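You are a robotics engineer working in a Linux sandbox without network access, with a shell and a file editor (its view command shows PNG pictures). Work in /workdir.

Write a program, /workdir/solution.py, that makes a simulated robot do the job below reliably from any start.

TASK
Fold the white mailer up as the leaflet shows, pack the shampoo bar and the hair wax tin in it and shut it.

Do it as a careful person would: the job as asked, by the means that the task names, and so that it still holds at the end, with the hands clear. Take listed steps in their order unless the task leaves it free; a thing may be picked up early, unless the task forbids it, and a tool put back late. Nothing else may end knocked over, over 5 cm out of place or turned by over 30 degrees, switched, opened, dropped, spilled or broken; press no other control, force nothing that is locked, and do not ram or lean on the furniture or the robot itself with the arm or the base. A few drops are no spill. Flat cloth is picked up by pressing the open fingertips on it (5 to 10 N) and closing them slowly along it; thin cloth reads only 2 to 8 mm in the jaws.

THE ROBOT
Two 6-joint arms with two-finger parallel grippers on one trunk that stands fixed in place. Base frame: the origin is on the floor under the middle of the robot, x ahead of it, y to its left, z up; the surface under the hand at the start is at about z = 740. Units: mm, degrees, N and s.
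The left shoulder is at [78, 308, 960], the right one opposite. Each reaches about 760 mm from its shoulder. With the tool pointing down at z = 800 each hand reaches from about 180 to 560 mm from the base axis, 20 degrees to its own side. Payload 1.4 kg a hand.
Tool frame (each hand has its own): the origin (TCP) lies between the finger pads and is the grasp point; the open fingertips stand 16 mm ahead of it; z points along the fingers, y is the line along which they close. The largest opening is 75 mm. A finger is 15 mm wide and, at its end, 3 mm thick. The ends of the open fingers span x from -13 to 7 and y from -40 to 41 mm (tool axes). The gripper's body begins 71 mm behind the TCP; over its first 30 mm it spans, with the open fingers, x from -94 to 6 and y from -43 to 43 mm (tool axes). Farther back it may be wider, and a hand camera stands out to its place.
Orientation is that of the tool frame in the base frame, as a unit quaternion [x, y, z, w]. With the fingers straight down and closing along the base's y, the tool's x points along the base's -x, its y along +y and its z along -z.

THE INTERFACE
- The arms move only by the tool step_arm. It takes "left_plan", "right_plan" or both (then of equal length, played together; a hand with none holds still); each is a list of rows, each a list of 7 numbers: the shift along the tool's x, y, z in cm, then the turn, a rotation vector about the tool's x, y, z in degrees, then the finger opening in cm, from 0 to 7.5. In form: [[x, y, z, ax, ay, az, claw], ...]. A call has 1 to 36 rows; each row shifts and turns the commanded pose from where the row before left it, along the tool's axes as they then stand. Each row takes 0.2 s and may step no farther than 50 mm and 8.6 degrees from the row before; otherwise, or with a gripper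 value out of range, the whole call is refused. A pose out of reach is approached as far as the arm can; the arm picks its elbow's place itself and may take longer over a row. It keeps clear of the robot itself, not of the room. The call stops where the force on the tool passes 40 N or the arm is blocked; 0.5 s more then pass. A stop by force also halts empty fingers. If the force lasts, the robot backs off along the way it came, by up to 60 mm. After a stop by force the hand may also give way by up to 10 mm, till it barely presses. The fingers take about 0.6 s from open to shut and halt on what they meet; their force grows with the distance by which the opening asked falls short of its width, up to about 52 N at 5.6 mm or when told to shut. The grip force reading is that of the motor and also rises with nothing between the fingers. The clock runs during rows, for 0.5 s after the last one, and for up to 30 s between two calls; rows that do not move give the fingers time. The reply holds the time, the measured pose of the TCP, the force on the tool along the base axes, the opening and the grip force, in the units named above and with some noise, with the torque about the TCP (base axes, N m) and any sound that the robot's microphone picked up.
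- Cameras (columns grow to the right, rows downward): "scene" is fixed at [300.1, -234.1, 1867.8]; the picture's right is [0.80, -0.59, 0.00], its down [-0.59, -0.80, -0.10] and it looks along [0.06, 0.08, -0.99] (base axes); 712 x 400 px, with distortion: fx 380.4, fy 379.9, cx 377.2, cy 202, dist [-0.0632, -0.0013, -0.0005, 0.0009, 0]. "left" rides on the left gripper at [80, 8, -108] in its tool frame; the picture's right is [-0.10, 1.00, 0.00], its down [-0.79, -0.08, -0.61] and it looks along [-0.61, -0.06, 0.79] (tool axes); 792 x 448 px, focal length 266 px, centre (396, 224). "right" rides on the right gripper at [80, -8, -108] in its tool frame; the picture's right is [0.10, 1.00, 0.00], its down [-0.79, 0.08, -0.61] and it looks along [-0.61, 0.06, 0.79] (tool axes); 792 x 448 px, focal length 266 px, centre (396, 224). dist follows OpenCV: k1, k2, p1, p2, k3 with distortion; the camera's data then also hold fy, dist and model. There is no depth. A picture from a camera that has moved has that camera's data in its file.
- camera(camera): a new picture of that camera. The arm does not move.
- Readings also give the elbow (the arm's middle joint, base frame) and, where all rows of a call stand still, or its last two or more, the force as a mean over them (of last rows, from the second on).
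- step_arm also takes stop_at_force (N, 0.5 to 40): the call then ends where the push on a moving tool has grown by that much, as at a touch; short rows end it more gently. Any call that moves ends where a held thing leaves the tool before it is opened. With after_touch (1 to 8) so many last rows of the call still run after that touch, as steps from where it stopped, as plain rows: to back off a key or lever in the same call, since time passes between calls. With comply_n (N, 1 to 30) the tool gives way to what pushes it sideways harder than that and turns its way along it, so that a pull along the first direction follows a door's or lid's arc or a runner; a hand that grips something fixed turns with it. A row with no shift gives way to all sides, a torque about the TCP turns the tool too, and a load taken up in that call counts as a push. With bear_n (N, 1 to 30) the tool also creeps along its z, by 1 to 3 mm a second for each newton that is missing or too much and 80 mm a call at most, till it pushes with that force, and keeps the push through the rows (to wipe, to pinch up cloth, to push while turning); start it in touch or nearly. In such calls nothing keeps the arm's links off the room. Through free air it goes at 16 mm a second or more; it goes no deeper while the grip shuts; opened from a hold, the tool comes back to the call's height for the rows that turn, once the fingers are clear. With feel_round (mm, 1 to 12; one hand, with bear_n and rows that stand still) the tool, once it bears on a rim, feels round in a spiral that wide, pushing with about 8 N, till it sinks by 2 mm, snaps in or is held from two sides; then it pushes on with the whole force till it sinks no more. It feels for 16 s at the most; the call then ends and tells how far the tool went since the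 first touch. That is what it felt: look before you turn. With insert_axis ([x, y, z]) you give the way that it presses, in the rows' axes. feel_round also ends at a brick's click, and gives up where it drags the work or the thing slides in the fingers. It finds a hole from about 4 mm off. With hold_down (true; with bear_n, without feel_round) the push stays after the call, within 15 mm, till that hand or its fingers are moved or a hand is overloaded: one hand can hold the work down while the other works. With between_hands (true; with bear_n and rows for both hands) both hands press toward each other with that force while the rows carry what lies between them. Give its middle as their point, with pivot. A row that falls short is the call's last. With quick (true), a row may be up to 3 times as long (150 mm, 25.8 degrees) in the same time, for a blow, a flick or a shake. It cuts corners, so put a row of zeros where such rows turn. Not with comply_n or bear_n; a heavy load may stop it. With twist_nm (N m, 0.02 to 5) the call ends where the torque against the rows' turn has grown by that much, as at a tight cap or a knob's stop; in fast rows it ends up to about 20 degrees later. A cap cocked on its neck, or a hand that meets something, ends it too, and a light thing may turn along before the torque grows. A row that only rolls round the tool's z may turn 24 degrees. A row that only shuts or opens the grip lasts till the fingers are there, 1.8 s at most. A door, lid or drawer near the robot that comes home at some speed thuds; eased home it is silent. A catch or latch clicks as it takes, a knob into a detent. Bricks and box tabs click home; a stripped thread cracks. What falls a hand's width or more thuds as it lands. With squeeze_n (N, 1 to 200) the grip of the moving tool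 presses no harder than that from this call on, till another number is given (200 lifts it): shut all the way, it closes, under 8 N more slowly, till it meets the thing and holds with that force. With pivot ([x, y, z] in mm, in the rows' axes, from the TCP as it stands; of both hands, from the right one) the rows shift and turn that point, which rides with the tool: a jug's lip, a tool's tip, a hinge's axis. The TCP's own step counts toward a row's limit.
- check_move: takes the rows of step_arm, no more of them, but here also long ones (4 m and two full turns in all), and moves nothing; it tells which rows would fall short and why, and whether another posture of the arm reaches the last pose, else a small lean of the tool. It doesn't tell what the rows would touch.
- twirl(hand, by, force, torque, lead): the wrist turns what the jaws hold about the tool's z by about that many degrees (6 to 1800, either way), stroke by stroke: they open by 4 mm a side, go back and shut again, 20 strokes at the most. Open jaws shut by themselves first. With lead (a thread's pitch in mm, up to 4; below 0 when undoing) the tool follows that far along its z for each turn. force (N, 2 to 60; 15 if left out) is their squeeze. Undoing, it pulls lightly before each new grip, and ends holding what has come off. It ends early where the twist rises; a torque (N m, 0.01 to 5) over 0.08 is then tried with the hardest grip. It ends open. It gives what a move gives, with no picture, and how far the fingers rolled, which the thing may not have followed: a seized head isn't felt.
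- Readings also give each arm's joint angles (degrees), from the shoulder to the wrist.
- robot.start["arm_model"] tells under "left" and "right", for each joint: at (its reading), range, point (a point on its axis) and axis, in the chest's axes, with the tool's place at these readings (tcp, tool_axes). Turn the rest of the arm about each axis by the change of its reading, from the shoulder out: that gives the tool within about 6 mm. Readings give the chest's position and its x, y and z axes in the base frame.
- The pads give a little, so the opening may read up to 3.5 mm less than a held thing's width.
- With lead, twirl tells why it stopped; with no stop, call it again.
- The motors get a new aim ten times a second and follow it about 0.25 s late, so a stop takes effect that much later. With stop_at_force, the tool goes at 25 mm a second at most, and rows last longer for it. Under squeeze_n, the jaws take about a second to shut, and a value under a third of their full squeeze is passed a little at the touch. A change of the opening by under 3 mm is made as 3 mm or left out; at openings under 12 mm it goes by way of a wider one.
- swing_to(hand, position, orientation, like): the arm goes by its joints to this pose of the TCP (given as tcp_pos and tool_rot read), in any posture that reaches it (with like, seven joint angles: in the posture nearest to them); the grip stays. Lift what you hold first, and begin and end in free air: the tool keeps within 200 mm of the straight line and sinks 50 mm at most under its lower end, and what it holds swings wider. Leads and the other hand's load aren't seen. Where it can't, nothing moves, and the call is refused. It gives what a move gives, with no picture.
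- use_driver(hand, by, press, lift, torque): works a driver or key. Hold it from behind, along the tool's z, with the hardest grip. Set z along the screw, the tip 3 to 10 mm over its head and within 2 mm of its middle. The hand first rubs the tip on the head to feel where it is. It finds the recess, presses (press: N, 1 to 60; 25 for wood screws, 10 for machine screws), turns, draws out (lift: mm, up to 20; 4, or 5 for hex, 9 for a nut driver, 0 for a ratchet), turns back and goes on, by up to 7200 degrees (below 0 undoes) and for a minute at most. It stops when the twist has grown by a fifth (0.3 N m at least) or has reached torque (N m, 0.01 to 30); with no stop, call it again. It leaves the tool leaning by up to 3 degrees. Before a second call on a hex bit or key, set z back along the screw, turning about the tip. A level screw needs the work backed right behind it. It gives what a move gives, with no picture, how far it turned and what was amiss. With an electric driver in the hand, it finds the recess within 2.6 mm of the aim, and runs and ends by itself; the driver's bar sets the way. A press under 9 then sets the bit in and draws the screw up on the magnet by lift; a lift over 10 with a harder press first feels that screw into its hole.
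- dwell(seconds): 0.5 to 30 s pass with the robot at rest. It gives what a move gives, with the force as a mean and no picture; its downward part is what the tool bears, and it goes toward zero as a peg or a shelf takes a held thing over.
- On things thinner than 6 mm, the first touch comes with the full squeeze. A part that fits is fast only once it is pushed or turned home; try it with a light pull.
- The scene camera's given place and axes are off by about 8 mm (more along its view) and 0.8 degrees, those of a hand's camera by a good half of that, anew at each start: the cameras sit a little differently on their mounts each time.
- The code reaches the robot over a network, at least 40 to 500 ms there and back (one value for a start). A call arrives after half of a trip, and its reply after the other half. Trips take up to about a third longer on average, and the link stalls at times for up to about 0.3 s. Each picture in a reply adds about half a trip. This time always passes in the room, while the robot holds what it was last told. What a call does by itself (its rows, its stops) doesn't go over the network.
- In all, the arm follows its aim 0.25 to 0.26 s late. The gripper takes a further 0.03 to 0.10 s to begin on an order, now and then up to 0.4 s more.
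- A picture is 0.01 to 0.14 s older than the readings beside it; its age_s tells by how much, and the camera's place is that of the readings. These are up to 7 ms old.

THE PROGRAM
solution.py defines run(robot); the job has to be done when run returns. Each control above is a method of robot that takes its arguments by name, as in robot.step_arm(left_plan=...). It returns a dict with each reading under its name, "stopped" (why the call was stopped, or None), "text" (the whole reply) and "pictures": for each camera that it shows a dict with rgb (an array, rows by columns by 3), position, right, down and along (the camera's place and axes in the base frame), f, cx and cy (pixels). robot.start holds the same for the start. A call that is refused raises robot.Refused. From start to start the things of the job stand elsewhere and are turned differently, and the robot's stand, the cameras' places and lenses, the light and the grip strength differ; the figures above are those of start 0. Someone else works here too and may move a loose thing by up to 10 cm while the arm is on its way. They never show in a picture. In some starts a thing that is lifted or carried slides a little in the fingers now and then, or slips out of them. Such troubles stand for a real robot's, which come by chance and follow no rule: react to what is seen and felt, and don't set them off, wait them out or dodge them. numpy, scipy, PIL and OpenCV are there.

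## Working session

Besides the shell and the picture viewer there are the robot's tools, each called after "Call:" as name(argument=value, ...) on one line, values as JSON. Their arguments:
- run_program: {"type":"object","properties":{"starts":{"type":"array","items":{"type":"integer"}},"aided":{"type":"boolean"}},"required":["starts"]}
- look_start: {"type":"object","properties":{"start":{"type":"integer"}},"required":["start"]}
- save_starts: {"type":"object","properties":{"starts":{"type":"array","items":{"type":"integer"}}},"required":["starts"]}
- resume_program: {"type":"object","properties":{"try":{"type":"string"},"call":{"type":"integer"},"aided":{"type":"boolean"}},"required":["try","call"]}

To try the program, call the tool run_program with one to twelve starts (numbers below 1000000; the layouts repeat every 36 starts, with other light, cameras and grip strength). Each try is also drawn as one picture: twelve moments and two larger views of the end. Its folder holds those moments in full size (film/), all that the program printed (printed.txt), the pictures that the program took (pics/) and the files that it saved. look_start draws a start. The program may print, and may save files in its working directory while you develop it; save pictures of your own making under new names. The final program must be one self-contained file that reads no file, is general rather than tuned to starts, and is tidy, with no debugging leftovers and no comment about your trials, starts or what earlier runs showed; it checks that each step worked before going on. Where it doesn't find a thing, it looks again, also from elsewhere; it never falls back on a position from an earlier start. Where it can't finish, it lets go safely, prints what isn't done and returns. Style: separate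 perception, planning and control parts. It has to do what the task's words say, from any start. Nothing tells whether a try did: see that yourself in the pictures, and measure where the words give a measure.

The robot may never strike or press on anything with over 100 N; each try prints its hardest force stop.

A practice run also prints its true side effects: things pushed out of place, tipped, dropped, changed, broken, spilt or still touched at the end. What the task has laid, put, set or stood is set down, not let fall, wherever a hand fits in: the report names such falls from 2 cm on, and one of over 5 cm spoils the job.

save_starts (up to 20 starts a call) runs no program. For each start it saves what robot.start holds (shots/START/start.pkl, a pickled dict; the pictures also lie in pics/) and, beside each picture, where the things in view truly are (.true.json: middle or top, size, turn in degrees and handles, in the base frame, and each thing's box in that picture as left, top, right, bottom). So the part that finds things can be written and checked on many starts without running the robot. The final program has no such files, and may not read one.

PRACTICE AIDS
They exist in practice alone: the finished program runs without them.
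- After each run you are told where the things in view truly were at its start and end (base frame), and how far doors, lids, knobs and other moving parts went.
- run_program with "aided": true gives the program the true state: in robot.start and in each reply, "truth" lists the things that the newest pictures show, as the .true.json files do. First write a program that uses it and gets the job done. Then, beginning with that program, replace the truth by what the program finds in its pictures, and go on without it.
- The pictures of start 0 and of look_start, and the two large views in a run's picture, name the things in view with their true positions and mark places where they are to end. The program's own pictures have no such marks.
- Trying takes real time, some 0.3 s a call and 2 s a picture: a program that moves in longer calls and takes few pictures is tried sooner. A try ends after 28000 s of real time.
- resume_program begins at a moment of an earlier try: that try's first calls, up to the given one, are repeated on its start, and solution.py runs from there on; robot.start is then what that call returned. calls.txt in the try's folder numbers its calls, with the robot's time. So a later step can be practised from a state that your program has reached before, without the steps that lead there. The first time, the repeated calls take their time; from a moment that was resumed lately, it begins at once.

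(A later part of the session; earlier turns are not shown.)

Call:
run_program(starts=[62,98,0,5,9,4,10,25], aided=true)

```text
start 62: the program ran to its end; ended at 169 s after 69 calls; force stops 0; side effects: order box is still touched; picture: runs/055_start62/film.png
truly, at the start (base frame, mm): white mailer middle [343.0, -45.0, 741.0], turned -167.0 degrees; shampoo bar middle [443.0, 338.0, 750.0], turned 104.0 degrees; white mailer inside top [344.0, -49.0, 743.0], turned -167.0 degrees; hair wax tin middle [366.0, -389.0, 749.0], turned 51.0 degrees; white mailer right back ear middle [260.0, -146.0, 741.0], turned to 0.0 degrees (shut 90.0, open 0.0); white mailer right lid wing middle [286.0, -224.0, 741.0], turned to 0.0 degrees (shut 90.0, open 0.0); white mailer back wall middle [361.0, -125.0, 741.0], turned to -0.0 degrees (shut 90.0, open 0.0); white mailer lid middle [378.0, -203.0, 741.0], turned to -0.0 degrees (shut 90.0, open 0.0); white mailer right outer wall middle [232.0, -69.0, 741.0], turned to -0.0 degrees (shut 90.0, open 0.0); white mailer right wall top middle [199.0, -77.0, 741.0], turned to -0.0 degrees (shut 90.0, open 0.0); white mailer tuck flap middle [395.0, -278.0, 741.0], turned to -0.0 degrees (shut 90.0, open 0.0); white mailer right inner wall middle [166.0, -84.0, 741.0], turned to -0.0 degrees (shut 90.0, open 0.0); white mailer left lid wing middle [470.0, -183.0, 741.0], turned to 0.0 degrees (shut 90.0, open 0.0); white mailer left back ear middle [460.0, -101.0, 741.0], turned to 0.0 degrees (shut 90.0, open 0.0); white mailer right front ear middle [225.0, 12.0, 741.0], turned to -0.0 degrees (shut 90.0, open 0.0); white mailer front wall middle [325.0, 35.0, 741.0], turned to 0.0 degrees (shut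 90.0, open 0.0)
truly, at the end (base frame, mm): white mailer middle [399.0, -5.0, 741.0], turned 180.0 degrees; shampoo bar middle [443.0, 338.0, 750.0], turned 104.0 degrees; white mailer inside top [399.0, -9.0, 743.0], turned 180.0 degrees; hair wax tin middle [366.0, -389.0, 749.0], turned 51.0 degrees; white mailer front wall middle [399.0, 77.0, 742.0], turned to 0.5 degrees (shut 90.0, open 0.0); white mailer back wall middle [398.0, -87.0, 742.0], turned to 0.4 degrees (shut 90.0, open 0.0); white mailer lid middle [397.0, -167.0, 748.0], turned to 7.2 degrees (shut 90.0, open 0.0); white mailer left front ear middle [502.0, 75.0, 742.0], turned to 0.0 degrees (shut 90.0, open 0.0); white mailer left back ear middle [500.0, -86.0, 742.0], turned to 0.1 degrees (shut 90.0, open 0.0); white mailer left lid wing middle [492.0, -167.0, 748.0], turned to -0.0 degrees (shut 90.0, open 0.0); white mailer right front ear middle [297.0, 77.0, 742.0], turned to 0.0 degrees (shut 90.0, open 0.0); white mailer left outer wall middle [513.0, -6.0, 742.0], turned to 0.0 degrees (shut 90.0, open 0.0); white mailer right back ear middle [295.0, -84.0, 742.0], turned to 0.1 degrees (shut 90.0, open 0.0); white mailer right lid wing middle [303.0, -166.0, 748.0], turned to -0.0 degrees (shut 90.0, open 0.0); white mailer right outer wall middle [285.0, -4.0, 742.0], turned to 0.0 degrees (shut 90.0, open 0.0); white mailer tuck flap middle [397.0, -243.0, 759.0], turned to 0.6 degrees (shut 90.0, open 0.0)
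truly, parts that move: white mailer right back ear turns from 90 (shut) to 0 (open) degrees: 0 at the start, 0 to 0.1 on the way, 0.1 at the end; white mailer right lid wing turns from 90 (shut) to 0 (open) degrees: 0 at the start, 0 to 0 on the way, -0 at the end; white mailer back wall turns from 90 (shut) to 0 (open) degrees: -0 at the start, -0 to 0.4 on the way, 0.4 at the end; white mailer lid turns from 90 (shut) to 0 (open) degrees: -0 at the start, -0 to 7.5 on the way, 7.2 at the end; white mailer right outer wall turns from 90 (shut) to 0 (open) degrees: -0 at the start, -0 to -0 on the way, 0 at the end; white mailer right wall top turns from 90 (shut) to 0 (open) degrees: -0 at the start, -0 to -0 on the way, 0 at the end; white mailer tuck flap turns from 90 (shut) to 0 (open) degrees: -0 at the start, -0.8 to 0.6 on the way, 0.6 at the end; white mailer right inner wall turns from 90 (shut) to 0 (open) degrees: -0 at the start, -0 to -0 on the way, -0 at the end

start 98: the program ran to its end; ended at 143 s after 59 calls; force stops 0; side effects: order box is still touched; picture: runs/055_start98/film.png
truly, at the start (base frame, mm): white mailer middle [343.0, -45.0, 741.0], turned -167.0 degrees; shampoo bar middle [443.0, 338.0, 750.0], turned 104.0 degrees; white mailer inside top [344.0, -49.0, 743.0], turned -167.0 degrees; hair wax tin middle [366.0, -389.0, 749.0], turned 51.0 degrees; white mailer front wall middle [325.0, 35.0, 741.0], turned to 0.0 degrees (shut 90.0, open 0.0); white mailer right back ear middle [260.0, -146.0, 741.0], turned to 0.0 degrees (shut 90.0, open 0.0); white mailer right lid wing middle [286.0, -224.0, 741.0], turned to 0.0 degrees (shut 90.0, open 0.0); white mailer left front ear middle [425.0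, 56.0, 741.0], turned to -0.0 degrees (shut 90.0, open 0.0); white mailer right front ear middle [225.0, 12.0, 741.0], turned to -0.0 degrees (shut 90.0, open 0.0); white mailer back wall middle [361.0, -125.0, 741.0], turned to -0.0 degrees (shut 90.0, open 0.0); white mailer lid middle [378.0, -203.0, 741.0], turned to -0.0 degrees (shut 90.0, open 0.0); white mailer right outer wall middle [232.0, -69.0, 741.0], turned to -0.0 degrees (shut 90.0, open 0.0); white mailer right wall top middle [199.0, -77.0, 741.0], turned to -0.0 degrees (shut 90.0, open 0.0); white mailer tuck flap middle [395.0, -278.0, 741.0], turned to -0.0 degrees (shut 90.0, open 0.0); white mailer right inner wall middle [166.0, -84.0, 741.0], turned to -0.0 degrees (shut 90.0, open 0.0); white mailer left outer wall middle [454.0, -20.0, 741.0], turned to -0.0 degrees (shut 90.0, open 0.0)
truly, at the end (base frame, mm): white mailer middle [390.0, -15.0, 741.0], turned -176.0 degrees; white mailer inside top [390.0, -19.0, 743.0], turned -176.0 degrees; hair wax tin middle [366.0, -389.0, 749.0], turned 51.0 degrees; white mailer front wall middle [385.0, 66.0, 742.0], turned to 0.5 degrees (shut 90.0, open 0.0); white mailer back wall middle [394.0, -74.0, 771.0], turned to 77.2 degrees (shut 90.0, open 0.0); white mailer lid middle [395.0, -83.0, 851.0], turned to 9.2 degrees (shut 90.0, open 0.0); white mailer left front ear middle [487.0, 72.0, 742.0], turned to 0.0 degrees (shut 90.0, open 0.0); white mailer left back ear middle [496.0, -67.0, 770.0], turned to 0.0 degrees (shut 90.0, open 0.0); white mailer left lid wing middle [489.0, -77.0, 851.0], turned to -0.0 degrees (shut 90.0, open 0.0); white mailer right front ear middle [283.0, 58.0, 742.0], turned to 0.0 degrees (shut 90.0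, open 0.0); white mailer right back ear middle [292.0, -80.0, 770.0], turned to 0.0 degrees (shut 90.0, open 0.0); white mailer left outer wall middle [504.0, -8.0, 742.0], turned to 0.1 degrees (shut 90.0, open 0.0); white mailer right lid wing middle [301.0, -90.0, 851.0], turned to -0.0 degrees (shut 90.0, open 0.0); white mailer right outer wall middle [276.0, -23.0, 742.0], turned to 0.1 degrees (shut 90.0, open 0.0); white mailer tuck flap middle [395.0, -88.0, 927.0], turned to 1.1 degrees (shut 90.0, open 0.0); white mailer left wall top middle [538.0, -6.0, 742.0], turned to 0.1 degrees (shut 90.0, open 0.0)
truly, parts that move: white mailer front wall turns from 90 (shut) to 0 (open) degrees: 0 at the start, 0 to 0.6 on the way, 0.5 at the end; white mailer right back ear turns from 90 (shut) to 0 (open) degrees: 0 at the start, 0 to 0 on the way, 0 at the end; white mailer right lid wing turns from 90 (shut) to 0 (open) degrees: 0 at the start, 0 to 0 on the way, -0 at the end; white mailer left front ear turns from 90 (shut) to 0 (open) degrees: -0 at the start, -0 to -0 on the way, 0 at the end; white mailer right front ear turns from 90 (shut) to 0 (open) degrees: -0 at the start, -0 to -0 on the way, 0 at the end; white mailer back wall turns from 90 (shut) to 0 (open) degrees: -0 at the start, -0 to 132.6 on the way, 77.2 at the end; white mailer lid turns from 90 (shut) to 0 (open) degrees: -0 at the start, -0 to 23.8 on the way, 9.2 at the end; white mailer right outer wall turns from 90 (shut) to 0 (open) degrees: -0 at the start, -0 to 0.1 on the way, 0.1 at the end

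start 0: the program ran to its end; ended at 152 s after 60 calls; force stops 0; side effects: order box is still touched; picture: runs/055_start0/film.png
truly, at the start (base frame, mm): white mailer middle [480.0, -58.0, 741.0], turned 180.0 degrees; shampoo bar middle [527.0, 154.0, 750.0], turned -16.0 degrees; white mailer inside top [480.0, -62.0, 743.0], turned 180.0 degrees; hair wax tin middle [380.0, -459.0, 749.0], turned 34.0 degrees; white mailer right back ear middle [377.0, -138.0, 741.0], turned to 0.0 degrees (shut 90.0, open 0.0); white mailer right lid wing middle [385.0, -220.0, 741.0], turned to 0.0 degrees (shut 90.0, open 0.0); white mailer right inner wall middle [299.0, -57.0, 741.0], turned to -0.0 degrees (shut 90.0, open 0.0); white mailer right wall top middle [332.0, -57.0, 741.0], turned to -0.0 degrees (shut 90.0, open 0.0); white mailer right outer wall middle [366.0, -58.0, 741.0], turned to -0.0 degrees (shut 90.0, open 0.0); white mailer lid middle [479.0, -220.0, 741.0], turned to -0.0 degrees (shut 90.0, open 0.0); white mailer back wall middle [480.0, -140.0, 741.0], turned to -0.0 degrees (shut 90.0, open 0.0); white mailer right front ear middle [378.0, 23.0, 741.0], turned to -0.0 degrees (shut 90.0, open 0.0); white mailer tuck flap middle [479.0, -297.0, 741.0], turned to -0.0 degrees (shut 90.0, open 0.0); white mailer front wall middle [480.0, 24.0, 741.0], turned to 0.0 degrees (shut 90.0, open 0.0); white mailer left lid wing middle [574.0, -221.0, 741.0], turned to 0.0 degrees (shut 90.0, open 0.0); white mailer left back ear middle [582.0, -139.0, 741.0], turned to 0.0 degrees (shut 90.0, open 0.0)
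truly, at the end (base frame, mm): white mailer middle [427.0, -8.0, 741.0], turned 178.0 degrees; shampoo bar middle [527.0, 154.0, 750.0], turned -16.0 degrees; white mailer inside top [427.0, -12.0, 743.0], turned 178.0 degrees; hair wax tin middle [380.0, -459.0, 749.0], turned 34.0 degrees; white mailer front wall middle [430.0, 74.0, 742.0], turned to 0.6 degrees (shut 90.0, open 0.0); white mailer back wall middle [425.0, -66.0, 771.0], turned to 77.6 degrees (shut 90.0, open 0.0); white mailer lid middle [425.0, -63.0, 850.0], turned to 23.2 degrees (shut 90.0, open 0.0); white mailer left front ear middle [532.0, 69.0, 742.0], turned to 0.0 degrees (shut 90.0, open 0.0); white mailer left back ear middle [527.0, -70.0, 770.0], turned to 0.0 degrees (shut 90.0, open 0.0); white mailer right front ear middle [328.0, 77.0, 742.0], turned to 0.0 degrees (shut 90.0, open 0.0); white mailer right back ear middle [322.0, -61.0, 770.0], turned to 0.0 degrees (shut 90.0, open 0.0); white mailer left outer wall middle [541.0, -12.0, 742.0], turned to 0.1 degrees (shut 90.0, open 0.0); white mailer left lid wing middle [519.0, -67.0, 850.0], turned to -0.0 degrees (shut 90.0, open 0.0); white mailer right outer wall middle [313.0, -3.0, 742.0], turned to 0.0 degrees (shut 90.0, open 0.0); white mailer right lid wing middle [330.0, -59.0, 850.0], turned to -0.0 degrees (shut 90.0, open 0.0); white mailer left wall top middle [575.0, -14.0, 742.0], turned to -0.0 degrees (shut 90.0, open 0.0)
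truly, parts that move: white mailer right back ear turns from 90 (shut) to 0 (open) degrees: 0 at the start, 0 to 0 on the way, 0 at the end; white mailer right lid wing turns from 90 (shut) to 0 (open) degrees: 0 at the start, 0 to 0 on the way, -0 at the end; white mailer right inner wall turns from 90 (shut) to 0 (open) degrees: -0 at the start, -0 to -0 on the way, 0 at the end; white mailer right wall top turns from 90 (shut) to 0 (open) degrees: -0 at the start, -0 to 0.1 on the way, 0.1 at the end; white mailer right outer wall turns from 90 (shut) to 0 (open) degrees: -0 at the start, -0 to 0.1 on the way, 0 at the end; white mailer lid turns from 90 (shut) to 0 (open) degrees: -0 at the start, -0 to 32.9 on the way, 23.2 at the end; white mailer back wall turns from 90 (shut) to 0 (open) degrees: -0 at the start, -0 to 130.9 on the way, 77.6 at the end; white mailer right front ear turns from 90 (shut) to 0 (open) degrees: -0 at the start, -0 to -0 on the way, 0 at the end

start 5: the program ran to its end; ended at 184 s after 75 calls; force stops 0; side effects: order box is still touched; picture: runs/055_start5/film.png
truly, at the start (base frame, mm): white mailer middle [383.0, -21.0, 741.0], turned -159.0 degrees; shampoo bar middle [275.0, 219.0, 750.0], turned 174.0 degrees; white mailer inside top [384.0, -25.0, 743.0], turned -159.0 degrees; hair wax tin middle [477.0, -337.0, 749.0], turned 152.0 degrees; white mailer right lid wing middle [352.0, -206.0, 741.0], turned to 0.0 degrees (shut 90.0, open 0.0); white mailer right back ear middle [315.0, -133.0, 741.0], turned to 0.0 degrees (shut 90.0, open 0.0); white mailer lid middle [440.0, -173.0, 741.0], turned to -0.0 degrees (shut 90.0, open 0.0); white mailer back wall middle [412.0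, -98.0, 741.0], turned to -0.0 degrees (shut 90.0, open 0.0); white mailer tuck flap middle [467.0, -245.0, 741.0], turned to -0.0 degrees (shut 90.0, open 0.0); white mailer right outer wall middle [276.0, -62.0, 741.0], turned to -0.0 degrees (shut 90.0, open 0.0); white mailer right wall top middle [244.0, -74.0, 741.0], turned to -0.0 degrees (shut 90.0, open 0.0); white mailer right inner wall middle [213.0, -85.0, 741.0], turned to -0.0 degrees (shut 90.0, open 0.0); white mailer right front ear middle [258.0, 18.0, 741.0], turned to -0.0 degrees (shut 90.0, open 0.0); white mailer left lid wing middle [528.0, -140.0, 741.0], turned to 0.0 degrees (shut 90.0, open 0.0); white mailer front wall middle [354.0, 55.0, 741.0], turned to 0.0 degrees (shut 90.0, open 0.0); white mailer left back ear middle [507.0, -60.0, 741.0], turned to 0.0 degrees (shut 90.0, open 0.0)
truly, at the end (base frame, mm): white mailer middle [403.0, 9.0, 741.0], turned -173.0 degrees; shampoo bar middle [275.0, 219.0, 750.0], turned 174.0 degrees; white mailer inside top [403.0, 5.0, 743.0], turned -173.0 degrees; hair wax tin middle [477.0, -337.0, 749.0], turned 152.0 degrees; white mailer back wall middle [410.0, -50.0, 771.0], turned to 75.0 degrees (shut 90.0, open 0.0); white mailer front wall middle [392.0, 90.0, 742.0], turned to 0.2 degrees (shut 90.0, open 0.0); white mailer lid middle [412.0, -62.0, 850.0], turned to 9.2 degrees (shut 90.0, open 0.0); white mailer left back ear middle [512.0, -36.0, 770.0], turned to 0.0 degrees (shut 90.0, open 0.0); white mailer left front ear middle [494.0, 102.0, 742.0], turned to 0.0 degrees (shut 90.0, open 0.0); white mailer left outer wall middle [516.0, 24.0, 742.0], turned to 0.1 degrees (shut 90.0, open 0.0); white mailer left lid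 wing middle [505.0, -51.0, 850.0], turned to -0.0 degrees (shut 90.0, open 0.0); white mailer right back ear middle [308.0, -62.0, 770.0], turned to 0.0 degrees (shut 90.0, open 0.0); white mailer right lid wing middle [318.0, -74.0, 850.0], turned to -0.0 degrees (shut 90.0, open 0.0); white mailer right front ear middle [291.0, 76.0, 742.0], turned to 0.0 degrees (shut 90.0, open 0.0); white mailer right outer wall middle [289.0, -5.0, 742.0], turned to 0.0 degrees (shut 90.0, open 0.0); white mailer tuck flap middle [413.0, -70.0, 926.0], turned to 1.2 degrees (shut 90.0, open 0.0)
truly, parts that move: white mailer right lid wing turns from 90 (shut) to 0 (open) degrees: 0 at the start, 0 to 0 on the way, -0 at the end; white mailer right back ear turns from 90 (shut) to 0 (open) degrees: 0 at the start, 0 to 0 on the way, 0 at the end; white mailer lid turns from 90 (shut) to 0 (open) degrees: -0 at the start, -0 to 23.8 on the way, 9.2 at the end; white mailer back wall turns from 90 (shut) to 0 (open) degrees: -0 at the start, -0 to 129.7 on the way, 75 at the end; white mailer tuck flap turns from 90 (shut) to 0 (open) degrees: -0 at the start, -0.2 to 3.8 on the way, 1.2 at the end; white mailer right outer wall turns from 90 (shut) to 0 (open) degrees: -0 at the start, -0 to -0 on the way, 0 at the end; white mailer right wall top turns from 90 (shut) to 0 (open) degrees: -0 at the start, -0 to 0.1 on the way, 0.1 at the end; white mailer right inner wall turns from 90 (shut) to 0 (open) degrees: -0 at the start, -0 to -0 on the way, 0 at the end

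start 9: the program ran to its end; ended at 201 s after 74 calls; force stops 0; side effects: order box front is still touched; picture: runs/055_start9/film.png
truly, at the start (base frame, mm): white mailer middle [368.0, 1.0, 741.0], turned 150.0 degrees; shampoo bar middle [430.0, 312.0, 750.0], turned 139.0 degrees; white mailer inside top [366.0, -2.0, 743.0], turned 150.0 degrees; hair wax tin middle [461.0, -280.0, 749.0], turned -127.0 degrees; white mailer tuck flap middle [247.0, -205.0, 741.0], turned to -0.0 degrees (shut 90.0, open 0.0); white mailer left lid wing middle [367.0, -187.0, 741.0], turned to 0.0 degrees (shut 90.0, open 0.0); white mailer right front ear middle [320.0, 122.0, 741.0], turned to -0.0 degrees (shut 90.0, open 0.0); white mailer lid middle [286.0, -139.0, 741.0], turned to -0.0 degrees (shut 90.0, open 0.0); white mailer right inner wall middle [212.0, 92.0, 741.0], turned to -0.0 degrees (shut 90.0, open 0.0); white mailer right wall top middle [240.0, 76.0, 741.0], turned to -0.0 degrees (shut 90.0, open 0.0)
truly, at the end (base frame, mm): white mailer middle [402.0, -30.0, 748.0], turned 158.0 degrees; shampoo bar middle [430.0, 312.0, 750.0], turned 139.0 degrees; white mailer inside top [400.0, -33.0, 750.0], turned 158.0 degrees; hair wax tin middle [461.0, -280.0, 749.0], turned -127.0 degrees; white mailer front wall middle [432.0, 46.0, 741.0], turned to 7.7 degrees (shut 90.0, open 0.0); white mailer back wall middle [382.0, -79.0, 786.0], turned to 79.0 degrees (shut 90.0, open 0.0); white mailer right front ear middle [336.0, 82.0, 742.0], turned to 0.0 degrees (shut 90.0, open 0.0); white mailer lid middle [383.0, -77.0, 866.0], turned to 7.7 degrees (shut 90.0, open 0.0); white mailer left back ear middle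 [478.0, -117.0, 784.0], turned to -1.4 degrees (shut 90.0, open 0.0); white mailer right outer wall middle [296.0, 12.0, 749.0], turned to 1.8 degrees (shut 90.0, open 0.0); white mailer right back ear middle [287.0, -42.0, 784.0], turned to -1.4 degrees (shut 90.0, open 0.0); white mailer left lid wing middle [471.0, -111.0, 866.0], turned to 0.2 degrees (shut 90.0, open 0.0); white mailer left front ear middle [526.0, 7.0, 742.0], turned to 0.0 degrees (shut 90.0, open 0.0); white mailer right lid wing middle [295.0, -42.0, 866.0], turned to 0.2 degrees (shut 90.0, open 0.0); white mailer right wall top middle [264.0, 25.0, 750.0], turned to 0.0 degrees (shut 90.0, open 0.0); white mailer left outer wall middle [508.0, -72.0, 749.0], turned to 1.8 degrees (shut 90.0, open 0.0)
truly, parts that move: white mailer tuck flap turns from 90 (shut) to 0 (open) degrees: -0 at the start, -0.3 to 1.5 on the way, 1.2 at the end; white mailer left lid wing turns from 90 (shut) to 0 (open) degrees: 0 at the start, 0 to 0.2 on the way, 0.2 at the end; white mailer right front ear turns from 90 (shut) to 0 (open) degrees: -0 at the start, -0 to -0 on the way, 0 at the end; white mailer lid turns from 90 (shut) to 0 (open) degrees: -0 at the start, -0 to 21.7 on the way, 7.7 at the end; white mailer right inner wall turns from 90 (shut) to 0 (open) degrees: -0 at the start, -0 to -0 on the way, -0 at the end; white mailer right wall top turns from 90 (shut) to 0 (open) degrees: -0 at the start, -0 to -0 on the way, 0 at the end; white mailer left back ear turns from 90 (shut) to 0 (open) degrees: 0 at the start, -1.9 to 0 on the way, -1.4 at the end; white mailer right lid wing turns from 90 (shut) to 0 (open) degrees: 0 at the start, 0 to 0.3 on the way, 0.2 at the end

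start 4: the program ran to its end; ended at 197 s after 72 calls; force stops 0; side effects: order box is still touched; picture: runs/055_start4/film.png
truly, at the start (base frame, mm): white mailer middle [456.0, 20.0, 741.0], turned -148.0 degrees; shampoo bar middle [330.0, 271.0, 750.0], turned -54.0 degrees; white mailer inside top [458.0, 17.0, 743.0], turned -148.0 degrees; hair wax tin middle [370.0, -248.0, 749.0], turned -161.0 degrees; white mailer right inner wall middle [304.0, -77.0, 741.0], turned to -0.0 degrees (shut 90.0, open 0.0); white mailer right wall top middle [331.0, -59.0, 741.0], turned to -0.0 degrees (shut 90.0, open 0.0); white mailer right outer wall middle [360.0, -41.0, 741.0], turned to -0.0 degrees (shut 90.0, open 0.0); white mailer front wall middle [412.0, 89.0, 741.0], turned to 0.0 degrees (shut 90.0, open 0.0); white mailer right back ear middle [413.0, -103.0, 741.0], turned to 0.0 degrees (shut 90.0, open 0.0); white mailer left front ear middle [499.0, 143.0, 741.0], turned to -0.0 degrees (shut 90.0, open 0.0); white mailer right front ear middle [326.0, 33.0, 741.0], turned to -0.0 degrees (shut 90.0, open 0.0); white mailer right lid wing middle [464.0, -168.0, 741.0], turned to 0.0 degrees (shut 90.0, open 0.0); white mailer back wall middle [500.0, -49.0, 741.0], turned to -0.0 degrees (shut 90.0, open 0.0); white mailer left outer wall middle [552.0, 81.0, 741.0], turned to -0.0 degrees (shut 90.0, open 0.0); white mailer lid middle [543.0, -117.0, 741.0], turned to -0.0 degrees (shut 90.0, open 0.0); white mailer left wall top middle [581.0, 100.0, 741.0], turned to -0.0 degrees (shut 90.0, open 0.0)
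truly, at the end (base frame, mm): white mailer middle [431.0, 38.0, 741.0], turned -154.0 degrees; shampoo bar middle [330.0, 271.0, 750.0], turned -54.0 degrees; white mailer inside top [432.0, 34.0, 743.0], turned -154.0 degrees; hair wax tin middle [370.0, -248.0, 749.0], turned -161.0 degrees; white mailer back wall middle [467.0, -36.0, 741.0], turned to 0.0 degrees (shut 90.0, open 0.0); white mailer front wall middle [395.0, 111.0, 742.0], turned to 0.0 degrees (shut 90.0, open 0.0); white mailer right outer wall middle [328.0, -12.0, 741.0], turned to 0.0 degrees (shut 90.0, open 0.0); white mailer right back ear middle [374.0, -80.0, 742.0], turned to 0.0 degrees (shut 90.0, open 0.0); white mailer lid middle [502.0, -108.0, 741.0], turned to -0.0 degrees (shut 90.0, open 0.0); white mailer left back ear middle [558.0, 10.0, 742.0], turned to 0.0 degrees (shut 90.0, open 0.0); white mailer left outer wall middle [533.0, 88.0, 741.0], turned to 0.0 degrees (shut 90.0, open 0.0); white mailer right front ear middle [303.0, 65.0, 742.0], turned to 0.0 degrees (shut 90.0, open 0.0); white mailer right wall top middle [298.0, -27.0, 742.0], turned to 0.1 degrees (shut 90.0, open 0.0); white mailer left front ear middle [487.0, 155.0, 742.0], turned to 0.0 degrees (shut 90.0, open 0.0); white mailer right lid wing middle [417.0, -150.0, 742.0], turned to 0.0 degrees (shut 90.0, open 0.0); white mailer left lid wing middle [587.0, -67.0, 742.0], turned to 0.0 degrees (shut 90.0, open 0.0)
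truly, parts that move: white mailer right inner wall turns from 90 (shut) to 0 (open) degrees: -0 at the start, -0 to -0 on the way, -0 at the end; white mailer right wall top turns from 90 (shut) to 0 (open) degrees: -0 at the start, -0 to 0.1 on the way, 0.1 at the end; white mailer right outer wall turns from 90 (shut) to 0 (open) degrees: -0 at the start, -0 to -0 on the way, 0 at the end; white mailer front wall turns from 90 (shut) to 0 (open) degrees: 0 at the start, 0 to 0 on the way, 0 at the end; white mailer right back ear turns from 90 (shut) to 0 (open) degrees: 0 at the start, 0 to 0 on the way, 0 at the end; white mailer left front ear turns from 90 (shut) to 0 (open) degrees: -0 at the start, -0 to -0 on the way, 0 at the end; white mailer right front ear turns from 90 (shut) to 0 (open) degrees: -0 at the start, -0 to -0 on the way, 0 at the end; white mailer right lid wing turns from 90 (shut) to 0 (open) degrees: 0 at the start, 0 to 0 on the way, 0 at the end

start 10: the program ran to its end; ended at 152 s after 60 calls; force stops 0; side effects: order box is still touched; picture: runs/055_start10/film.png
truly, at the start (base frame, mm): white mailer middle [439.0, -51.0, 741.0], turned 27.0 degrees; shampoo bar middle [548.0, 186.0, 750.0], turned -29.0 degrees; white mailer inside top [438.0, -48.0, 743.0], turned 27.0 degrees; hair wax tin middle [406.0, -292.0, 749.0], turned 165.0 degrees; white mailer left inner wall middle [279.0, -134.0, 741.0], turned to -0.0 degrees (shut 90.0, open 0.0); white mailer left wall top middle [308.0, -119.0, 741.0], turned to -0.0 degrees (shut 90.0, open 0.0); white mailer left outer wall middle [338.0, -103.0, 741.0], turned to -0.0 degrees (shut 90.0, open 0.0); white mailer left front ear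 middle [385.0, -170.0, 741.0], turned to -0.0 degrees (shut 90.0, open 0.0); white mailer left back ear middle [311.0, -27.0, 741.0], turned to 0.0 degrees (shut 90.0, open 0.0); white mailer front wall middle [477.0, -124.0, 741.0], turned to 0.0 degrees (shut 90.0, open 0.0); white mailer left lid wing middle [281.0, 50.0, 741.0], turned to 0.0 degrees (shut 90.0, open 0.0); white mailer back wall middle [402.0, 22.0, 741.0], turned to -0.0 degrees (shut 90.0, open 0.0); white mailer lid middle [365.0, 93.0, 741.0], turned to -0.0 degrees (shut 90.0, open 0.0); white mailer right front ear middle [567.0, -76.0, 741.0], turned to -0.0 degrees (shut 90.0, open 0.0); white mailer tuck flap middle [330.0, 161.0, 741.0], turned to -0.0 degrees (shut 90.0, open 0.0); white mailer right outer wall middle [541.0, 1.0, 741.0], turned to -0.0 degrees (shut 90.0, open 0.0)
truly, at the end (base frame, mm): white mailer middle [410.0, 1.0, 741.0], turned 10.0 degrees; shampoo bar middle [550.0, 187.0, 750.0], turned -30.0 degrees; white mailer inside top [410.0, 5.0, 743.0], turned 10.0 degrees; hair wax tin middle [406.0, -292.0, 749.0], turned 165.0 degrees; white mailer front wall middle [425.0, -79.0, 742.0], turned to 0.6 degrees (shut 90.0, open 0.0); white mailer back wall middle [400.0, 59.0, 771.0], turned to 76.6 degrees (shut 90.0, open 0.0); white mailer lid middle [398.0, 70.0, 851.0], turned to 8.5 degrees (shut 90.0, open 0.0); white mailer right front ear middle [525.0, -60.0, 742.0], turned to 0.0 degrees (shut 90.0, open 0.0); white mailer right back ear middle [501.0, 76.0, 770.0], turned to 0.0 degrees (shut 90.0, open 0.0); white mailer right lid wing middle [491.0, 86.0, 851.0], turned to -0.0 degrees (shut 90.0, open 0.0); white mailer left front ear middle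 [324.0, -96.0, 742.0], turned to 0.0 degrees (shut 90.0, open 0.0); white mailer left back ear middle [299.0, 40.0, 770.0], turned to 0.0 degrees (shut 90.0, open 0.0); white mailer right outer wall middle [522.0, 21.0, 742.0], turned to 0.1 degrees (shut 90.0, open 0.0); white mailer left lid wing middle [305.0, 53.0, 851.0], turned to -0.0 degrees (shut 90.0, open 0.0); white mailer left outer wall middle [298.0, -19.0, 742.0], turned to 0.1 degrees (shut 90.0, open 0.0); white mailer tuck flap middle [397.0, 76.0, 927.0], turned to 1.1 degrees (shut 90.0, open 0.0)
truly, parts that move: white mailer left inner wall turns from 90 (shut) to 0 (open) degrees: -0 at the start, -0 to -0 on the way, -0 at the end; white mailer left wall top turns from 90 (shut) to 0 (open) degrees: -0 at the start, -0 to 0.1 on the way, 0.1 at the end; white mailer left outer wall turns from 90 (shut) to 0 (open) degrees: -0 at the start, -0 to 0.1 on the way, 0.1 at the end; white mailer left front ear turns from 90 (shut) to 0 (open) degrees: -0 at the start, -0 to -0 on the way, 0 at the end; white mailer left back ear turns from 90 (shut) to 0 (open) degrees: 0 at the start, 0 to 0 on the way, 0 at the end; white mailer front wall turns from 90 (shut) to 0 (open) degrees: 0 at the start, 0 to 0.7 on the way, 0.6 at the end; white mailer left lid wing turns from 90 (shut) to 0 (open) degrees: 0 at the start, 0 to 0 on the way, -0 at the end; white mailer back wall turns from 90 (shut) to 0 (open) degrees: -0 at the start, -0 to 131.9 on the way, 76.6 at the end

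start 25: the program ran to its end; ended at 193 s after 72 calls; force stops 0; side effects: order box is still touched; picture: runs/055_start25/film.png
truly, at the start (base frame, mm): white mailer middle [420.0, -5.0, 741.0], turned 30.0 degrees; shampoo bar middle [601.0, 261.0, 750.0], turned -72.0 degrees; white mailer inside top [418.0, -1.0, 743.0], turned 30.0 degrees; hair wax tin middle [477.0, -329.0, 749.0], turned 31.0 degrees; white mailer tuck flap middle [300.0, 202.0, 741.0], turned to -0.0 degrees (shut 90.0, open 0.0); white mailer right lid wing middle [420.0, 183.0, 741.0], turned to 0.0 degrees (shut 90.0, open 0.0); white mailer lid middle [338.0, 136.0, 741.0], turned to -0.0 degrees (shut 90.0, open 0.0)
truly, at the end (base frame, mm): white mailer middle [410.0, 9.0, 741.0], turned 13.0 degrees; shampoo bar middle [601.0, 261.0, 750.0], turned -72.0 degrees; white mailer inside top [409.0, 13.0, 743.0], turned 13.0 degrees; hair wax tin middle [477.0, -329.0, 749.0], turned 31.0 degrees; white mailer front wall middle [427.0, -70.0, 742.0], turned to 0.0 degrees (shut 90.0, open 0.0); white mailer back wall middle [392.0, 90.0, 741.0], turned to -0.0 degrees (shut 90.0, open 0.0); white mailer lid middle [374.0, 168.0, 742.0], turned to 0.3 degrees (shut 90.0, open 0.0); white mailer left front ear middle [327.0, -92.0, 742.0], turned to 0.0 degrees (shut 90.0, open 0.0); white mailer right back ear middle [492.0, 110.0, 742.0], turned to 0.0 degrees (shut 90.0, open 0.0); white mailer right lid wing middle [466.0, 188.0, 742.0], turned to 0.0 degrees (shut 90.0, open 0.0); white mailer right front ear middle [527.0, -47.0, 742.0], turned to 0.0 degrees (shut 90.0, open 0.0); white mailer left outer wall middle [298.0, -16.0, 741.0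], turned to 0.0 degrees (shut 90.0, open 0.0); white mailer left back ear middle [292.0, 66.0, 742.0], turned to 0.0 degrees (shut 90.0, open 0.0); white mailer left lid wing middle [282.0, 147.0, 742.0], turned to 0.0 degrees (shut 90.0, open 0.0); white mailer right outer wall middle [521.0, 34.0, 742.0], turned to 0.0 degrees (shut 90.0, open 0.0); white mailer tuck flap middle [358.0, 243.0, 742.0], turned to -0.0 degrees (shut 90.0, open 0.0)
truly, parts that move: white mailer tuck flap turns from 90 (shut) to 0 (open) degrees: -0 at the start, -0 to -0 on the way, -0 at the end; white mailer right lid wing turns from 90 (shut) to 0 (open) degrees: 0 at the start, 0 to 0 on the way, 0 at the end; white mailer lid turns from 90 (shut) to 0 (open) degrees: -0 at the start, -0 to 0.3 on the way, 0.3 at the end; white mailer left front ear turns from 90 (shut) to 0 (open) degrees: -0 at the start, -0 to -0 on the way, 0 at the end; white mailer left inner wall turns from 90 (shut) to 0 (open) degrees: -0 at the start, -0 to -0 on the way, -0 at the end; white mailer left lid wing turns from 90 (shut) to 0 (open) degrees: 0 at the start, 0 to 0 on the way, 0 at the end; white mailer left wall top turns from 90 (shut) to 0 (open) degrees: -0 at the start, -0 to -0 on the way, 0 at the end; white mailer left outer wall turns from 90 (shut) to 0 (open) degrees: -0 at the start, -0 to -0 on the way, 0 at the end
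```

```bash
cd /workdir && for d in $(ls -d runs/* | tail -8); do echo $d; grep -E "dragged|prised|far|waited|back r|back l|STOP|margin" $d/log.txt | sed -E 's/aim \[[^]]*\]//; s/ F \[[^]]*\]//; s/\.0,/,/g' | cut -c1-150; tail -2 $d/printed.txt; done
```

```text
runs/055_start0
  !! margin left -60 joint 4 aim 0
  !! STOP 2 None ['left hand out of reach, approached as far as the arm can: row 10 (row 10: joint 4 at its end (1 is at the shoulder); short by 29.0 
dragged B[429.7 -5.0 741.4 yaw 177.4 tilt 0.0]  T[427, -8, 742, 178, 0] 
44 t=82 prised r tip [ -4.1 194.5 126.1]  w69.0 T[427, -8, 741, 178, 0] lid=6
50 t=102 far r tip [ -0.6 -12.3 202.3]  w0.0 T[427, -8, 741, 178, 0] tuck=5 back=83 lid=33
54 t=126 waited r tip [-1.2 24.5 57.3]  w0.0 T[427, -8, 741, 178, 0] back=116 lid=29 tuck=1
55 t=129 back r tip [ 0.8 88.1 35.9]  w0.0 T[427, -8, 741, 178, 0] back=67 lid=29 tuck=1
58 t=148 waited r tip [-1.  18.4 38.8]  w0.0 T[427, -8, 741, 178, 0] back=131 lid=20 tuck=1
59 t=151 back r tip [-0.  87.9 34.5]  w0.0 T[427, -8, 741, 178, 0] back=78 lid=23
runs/055_start10
dragged B[408.4 -14.1 741.4 yaw 2.5 tilt 0.1]  T[410, 1, 742, 10, 0] 
44 t=83 prised l tip [  4.6 191.1 125.1]  w69.0 T[410, 1, 741, 10, 0] front=1 lid=4
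50 t=103 far l tip [ -0.7 -11.7 202.3]  w0.0 T[410, 1, 741, 10, 0] tuck=4 front=1 back=91 lid=22
54 t=127 waited l tip [ 0.7 27.6 56.4]  w0.0 T[410, 1, 741, 10, 0] back=113 front=1 lid=9 tuck=1
55 t=130 back l tip [ 0.3 88.3 37.3]  w0.0 T[410, 1, 741, 10, 0] back=63 front=1 lid=9 tuck=1
58 t=149 waited l tip [ 0.3 17.1 38.7]  w0.0 T[410, 1, 741, 10, 0] back=132 lid=8 tuck=1
59 t=152 back l tip [ 1.2 88.7 37.2]  w0.0 T[410, 1, 741, 10, 0] back=77 lid=8 tuck=1
runs/055_start25
dragged B[412.3 -13.6 741.5 yaw 2.7 tilt 0.0]  T[411, 6, 742, 17, 0] 
dragged B[409.4 -10.1 741.5 yaw 2.7 tilt 0.0]  T[410, 8, 742, 14, 0] 
dragged B[408.0 -8.2 741.5 yaw 3.2 tilt 0.0]  T[410, 9, 742, 13, 0] 
55 t=121 prised l tip [  3.8 191.7 123.4]  w72.0 T[410, 9, 741, 13, 0] 
62 t=143 far l tip [ -2.1 -12.5 199. ]  w0.0 T[410, 9, 741, 13, 0] 
66 t=167 waited l tip [ 0.6 26.2 50.3]  w0.0 T[410, 9, 741, 13, 0] 
67 t=170 back l tip [ 0.1 87.9 36.8]  w0.0 T[410, 9, 741, 13, 0] 
70 t=190 waited l tip [-1.3 15.3 35.4]  w0.0 T[410, 9, 741, 13, 0] 
71 t=193 back l tip [-0.6 87.2 36. ]  w0.0 T[410, 9, 741, 13, 0] 
runs/055_start4
dragged B[428.8 -19.0 741.5 yaw 178.9 tilt 0.0]  T[435, 35, 742, -153, 0] 
dragged B[425.4 -16.4 741.5 yaw 179.2 tilt 0.0]  T[431, 37, 742, -154, 0] 
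dragged B[421.9 -13.2 741.5 yaw 178.5 tilt 0.0]  T[431, 38, 742, -154, 0] 
  !! margin right -0 joint 4 aim 0
  !! STOP 56 None ["right hand out of reach, approached as far as the arm can: row 11 (row 11: the arm can't take that pose from this posture; short b
  !! margin right -12 joint 4 aim 7
  !! STOP 57 None ['right hand out of reach, approached as far as the arm can: row 21 (row 21: joint 4 at its end (1 is at the shoulder); short by 7.0
57 t=131 prised r tip [  0.6 205.3  93.7]  w69.1 T[431, 38, 741, -154, 0] 
  !! margin right -30 joint 4 aim 0
  !! STOP 58 None ['right hand out of reach, approached as far as the arm can: row 2 (row 2: joint 4 at its end (1 is at the shoulder); short by 6.0 m
  !! margin right -73 joint 4 aim 0
  !! STOP 60 None ['right hand out of reach, approached as far as the arm can: row 4 (row 4: joint 4 at its end (1 is at the shoulder); short by 16.0 
  !! margin right -60 joint 4 aim 0
  !! STOP 61 None ['right hand out of reach, approached as far as the arm can: row 3 (row 3: joint 4 at its end (1 is at the shoulder); short by 4.0 m
  !! margin right -112 joint 4 aim 8
  !! STOP 62 None ['right hand out of reach, approached as far as the arm can: row 1 (row 1: joint 4 at its end (1 is at the shoulder); short by 6.0 m
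62 t=146 far r tip [  5.6 213.8  68.2]  w0.0 T[431, 38, 741, -154, 0] 
  !! margin right -107 joint 4 aim 4
  !! STOP 63 None ['right hand out of reach, approached as far as the arm can: row 3 (row 3: joint 4 at its end (1 is at the shoulder); short by 13.0 
  !! margin right -11 joint 4 aim 0
  !! STOP 64 None ['right hand out of reach, approached as far as the arm can: row 4 (row 4: joint 4 at its end (1 is at the shoulder); short by 6.0 m
  !! margin right -11 joint 4 aim 0
  !! STOP 65 None ['right hand out of reach, approached as far as the arm can: row 4 (row 4: joint 4 at its end (1 is at the shoulder); short by 9.0 m
66 t=169 waited r tip [  5.3 113.3  68.9]  w0.0 T[431, 38, 741, -154, 0] 
  !! margin right -4 joint 4 aim 5
  !! STOP 67 None ["right hand out of reach, approached as far as the arm can: row 10 (row 10: the arm can't take that pose from this posture; short b
67 t=173 back r tip [ 2.9 34.2 53.9]  w0.0 T[431, 38, 741, -154, 0] 
  !! margin right -20 joint 4 aim 2
  !! STOP 69 None ['right hand out of reach, approached as far as the arm can: row 3 (row 3: joint 4 at its end (1 is at the shoulder); short by 8.0 m
70 t=192 waited r tip [ 3.6 50.6 49.3]  w0.0 T[431, 38, 741, -154, 0] 
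  !! margin right -1 joint 4 aim 8
  !! STOP 71 None ["right hand out of reach, approached as far as the arm can: row 8 (row 8: the arm can't take that pose from this posture; short by 
71 t=196 back r tip [ 3.2 44.2 52.1]  w0.0 T[431, 38, 741, -154, 0] 
runs/055_start5
  !! STOP 8 None ["left hand out of reach, approached as far as the arm can: row 11 (row 11: the arm would meet the robot's body; short by 5.0 mm and 
  !! STOP 19 None ["right hand out of reach, approached as far as the arm can: row 12 (row 12: the arm would meet the robot's body; short by 10.0 mm a
dragged B[396.8 -10.0 741.6 yaw 179.3 tilt 0.1]  T[400, 7, 742, -171, 0] 
dragged B[398.5 -5.6 741.6 yaw 178.8 tilt 0.1]  T[402, 9, 742, -172, 0] 
dragged B[402.7 -3.2 741.6 yaw 179.9 tilt 0.1]  T[403, 9, 742, -173, 0] 
58 t=114 prised r tip [ -4.  194.2 126.2]  w69.0 T[403, 9, 741, -173, 0] lid=5
65 t=135 far r tip [  0.   -9.5 199.1]  w0.0 T[403, 9, 741, -173, 0] tuck=4 back=90 lid=22
69 t=158 waited r tip [-1.9 26.5 55. ]  w0.0 T[403, 9, 741, -173, 0] back=113 lid=9 tuck=1
70 t=161 back r tip [-0.2 87.3 35.8]  w0.0 T[403, 9, 741, -173, 0] back=63 lid=9 tuck=1
73 t=180 waited r tip [-1.9 18.  37.8]  w0.0 T[403, 9, 741, -173, 0] back=130 lid=9 tuck=1
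74 t=184 back r tip [-0.1 86.4 36.3]  w0.0 T[403, 9, 741, -173, 0] back=75 lid=9 tuck=1
runs/055_start62
  !! STOP 8 None ["left hand out of reach, approached as far as the arm can: row 9 (row 9: the arm would meet the robot's body; short by 8.0 mm and 7.
  !! STOP 19 None ["right hand out of reach, approached as far as the arm can: row 8 (row 8: the arm would meet the robot's body; short by 8.0 mm and 
dragged B[376.0 -11.4 741.5 yaw 179.4 tilt 0.0]  T[382, -20, 742, -174, 0] 
dragged B[397.0 -7.4 741.5 yaw 179.1 tilt 0.0]  T[398, -4, 742, 180, 0] 
53 t=99 prised r tip [ -5.3 195.9 128.3]  w68.9 T[398, -4, 741, 180, 0] lid=7
59 t=119 far r tip [  1.2 -11.8 200.3]  w0.0 T[399, -5, 741, 180, 0] 
63 t=143 waited r tip [ 1.1 27.2 48.7]  w0.0 T[399, -5, 741, 180, 0] lid=7
64 t=146 back r tip [-1.8 89.1 35.6]  w0.0 T[399, -5, 741, 180, 0] lid=7
67 t=165 waited r tip [ 3.1 15.2 34.4]  w0.0 T[399, -5, 741, 180, 0] lid=7
68 t=169 back r tip [-1.9 90.4 35.4]  w0.0 T[399, -5, 741, 180, 0] lid=7
runs/055_start9
  !! STOP 8 None ["left hand out of reach, approached as far as the arm can: row 8 (row 8: the arm would meet the robot's body; short by 9.0 mm and 7.
  !! STOP 19 None ["right hand out of reach, approached as far as the arm can: row 8 (row 8: the arm would meet the robot's body; short by 9.0 mm and 
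dragged B[389.1 17.3 741.5 yaw 177.5 tilt 0.0]  T[395, -29, 741, 155, 0] 
dragged B[398.6 6.1 741.5 yaw 177.1 tilt 0.0]  T[399, -29, 742, 157, 0] 
dragged B[399.2 6.1 741.5 yaw 177.0 tilt 0.0]  T[401, -30, 742, 158, 0] 
58 t=128 prised r tip [ -7.7 190.9 122.3]  w72.0 T[401, -30, 742, 158, 1] lid=3 back=-2
  !! STOP 61 None ["right hand out of reach, approached as far as the arm can: row 6 (row 6: the arm would meet the robot's body; short by 6.0 mm and 
64 t=149 far r tip [ -3.4 -10.3 202.2]  w0.0 T[404, -23, 768, 158, 31] front=30 tuck=2 lid=21 outerR=3 back=64 backearR=-1 outerL=4
68 t=174 waited r tip [ 0.  30.3 54.9]  w0.0 T[402, -30, 742, 158, 0] back=112 lid=8 backearL=-2 outerR=1 tuck=1 outerL=1
69 t=177 back r tip [-3.3 90.2 36.3]  w0.0 T[402, -30, 747, 158, 6] front=6 back=64 lid=8 backearL=-2 outerR=1 tuck=1
72 t=197 waited r tip [-2.1 34.4 27. ]  w0.0 T[402, -30, 748, 158, 7] back=133 front=7 lid=8 backearL=-2 backearR=-2 tuck=1 outerR=2 outerL=2
73 t=200 back r tip [-3.5 90.4 36.8]  w0.0 T[402, -30, 748, 158, 8] front=8 back=79 lid=8 backearL=-1 outerR=2 backearR=-1 outerL=2
runs/055_start98
  !! STOP 8 None ["left hand out of reach, approached as far as the arm can: row 9 (row 9: the arm would meet the robot's body; short by 8.0 mm and 7.
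  !! STOP 19 None ["right hand out of reach, approached as far as the arm can: row 8 (row 8: the arm would meet the robot's body; short by 8.0 mm and 
dragged B[376.7 -12.6 741.5 yaw 180.0 tilt 0.1]  T[390, -15, 742, -176, 0] 
42 t=73 prised r tip [ -4.7 193.5 126.3]  w69.0 T[390, -15, 741, -176, 0] lid=5
49 t=94 far r tip [ -1.2 -10.6 199.3]  w0.0 T[390, -15, 741, -176, 0] tuck=4 back=91 lid=22
53 t=118 waited r tip [-3.5 28.2 54.3]  w0.0 T[390, -15, 741, -176, 0] back=113 lid=9 tuck=1
54 t=120 back r tip [-0.5 87.3 36. ]  w0.0 T[390, -15, 741, -176, 0] back=63 lid=9 tuck=1
57 t=139 waited r tip [-1.9 16.6 38.2]  w0.0 T[390, -15, 741, -176, 0] back=133 lid=9 tuck=1
58 t=143 back r tip [-0.6 87.1 35.7]  w0.0 T[390, -15, 741, -176, 0] back=77 lid=9 tuck=1
```

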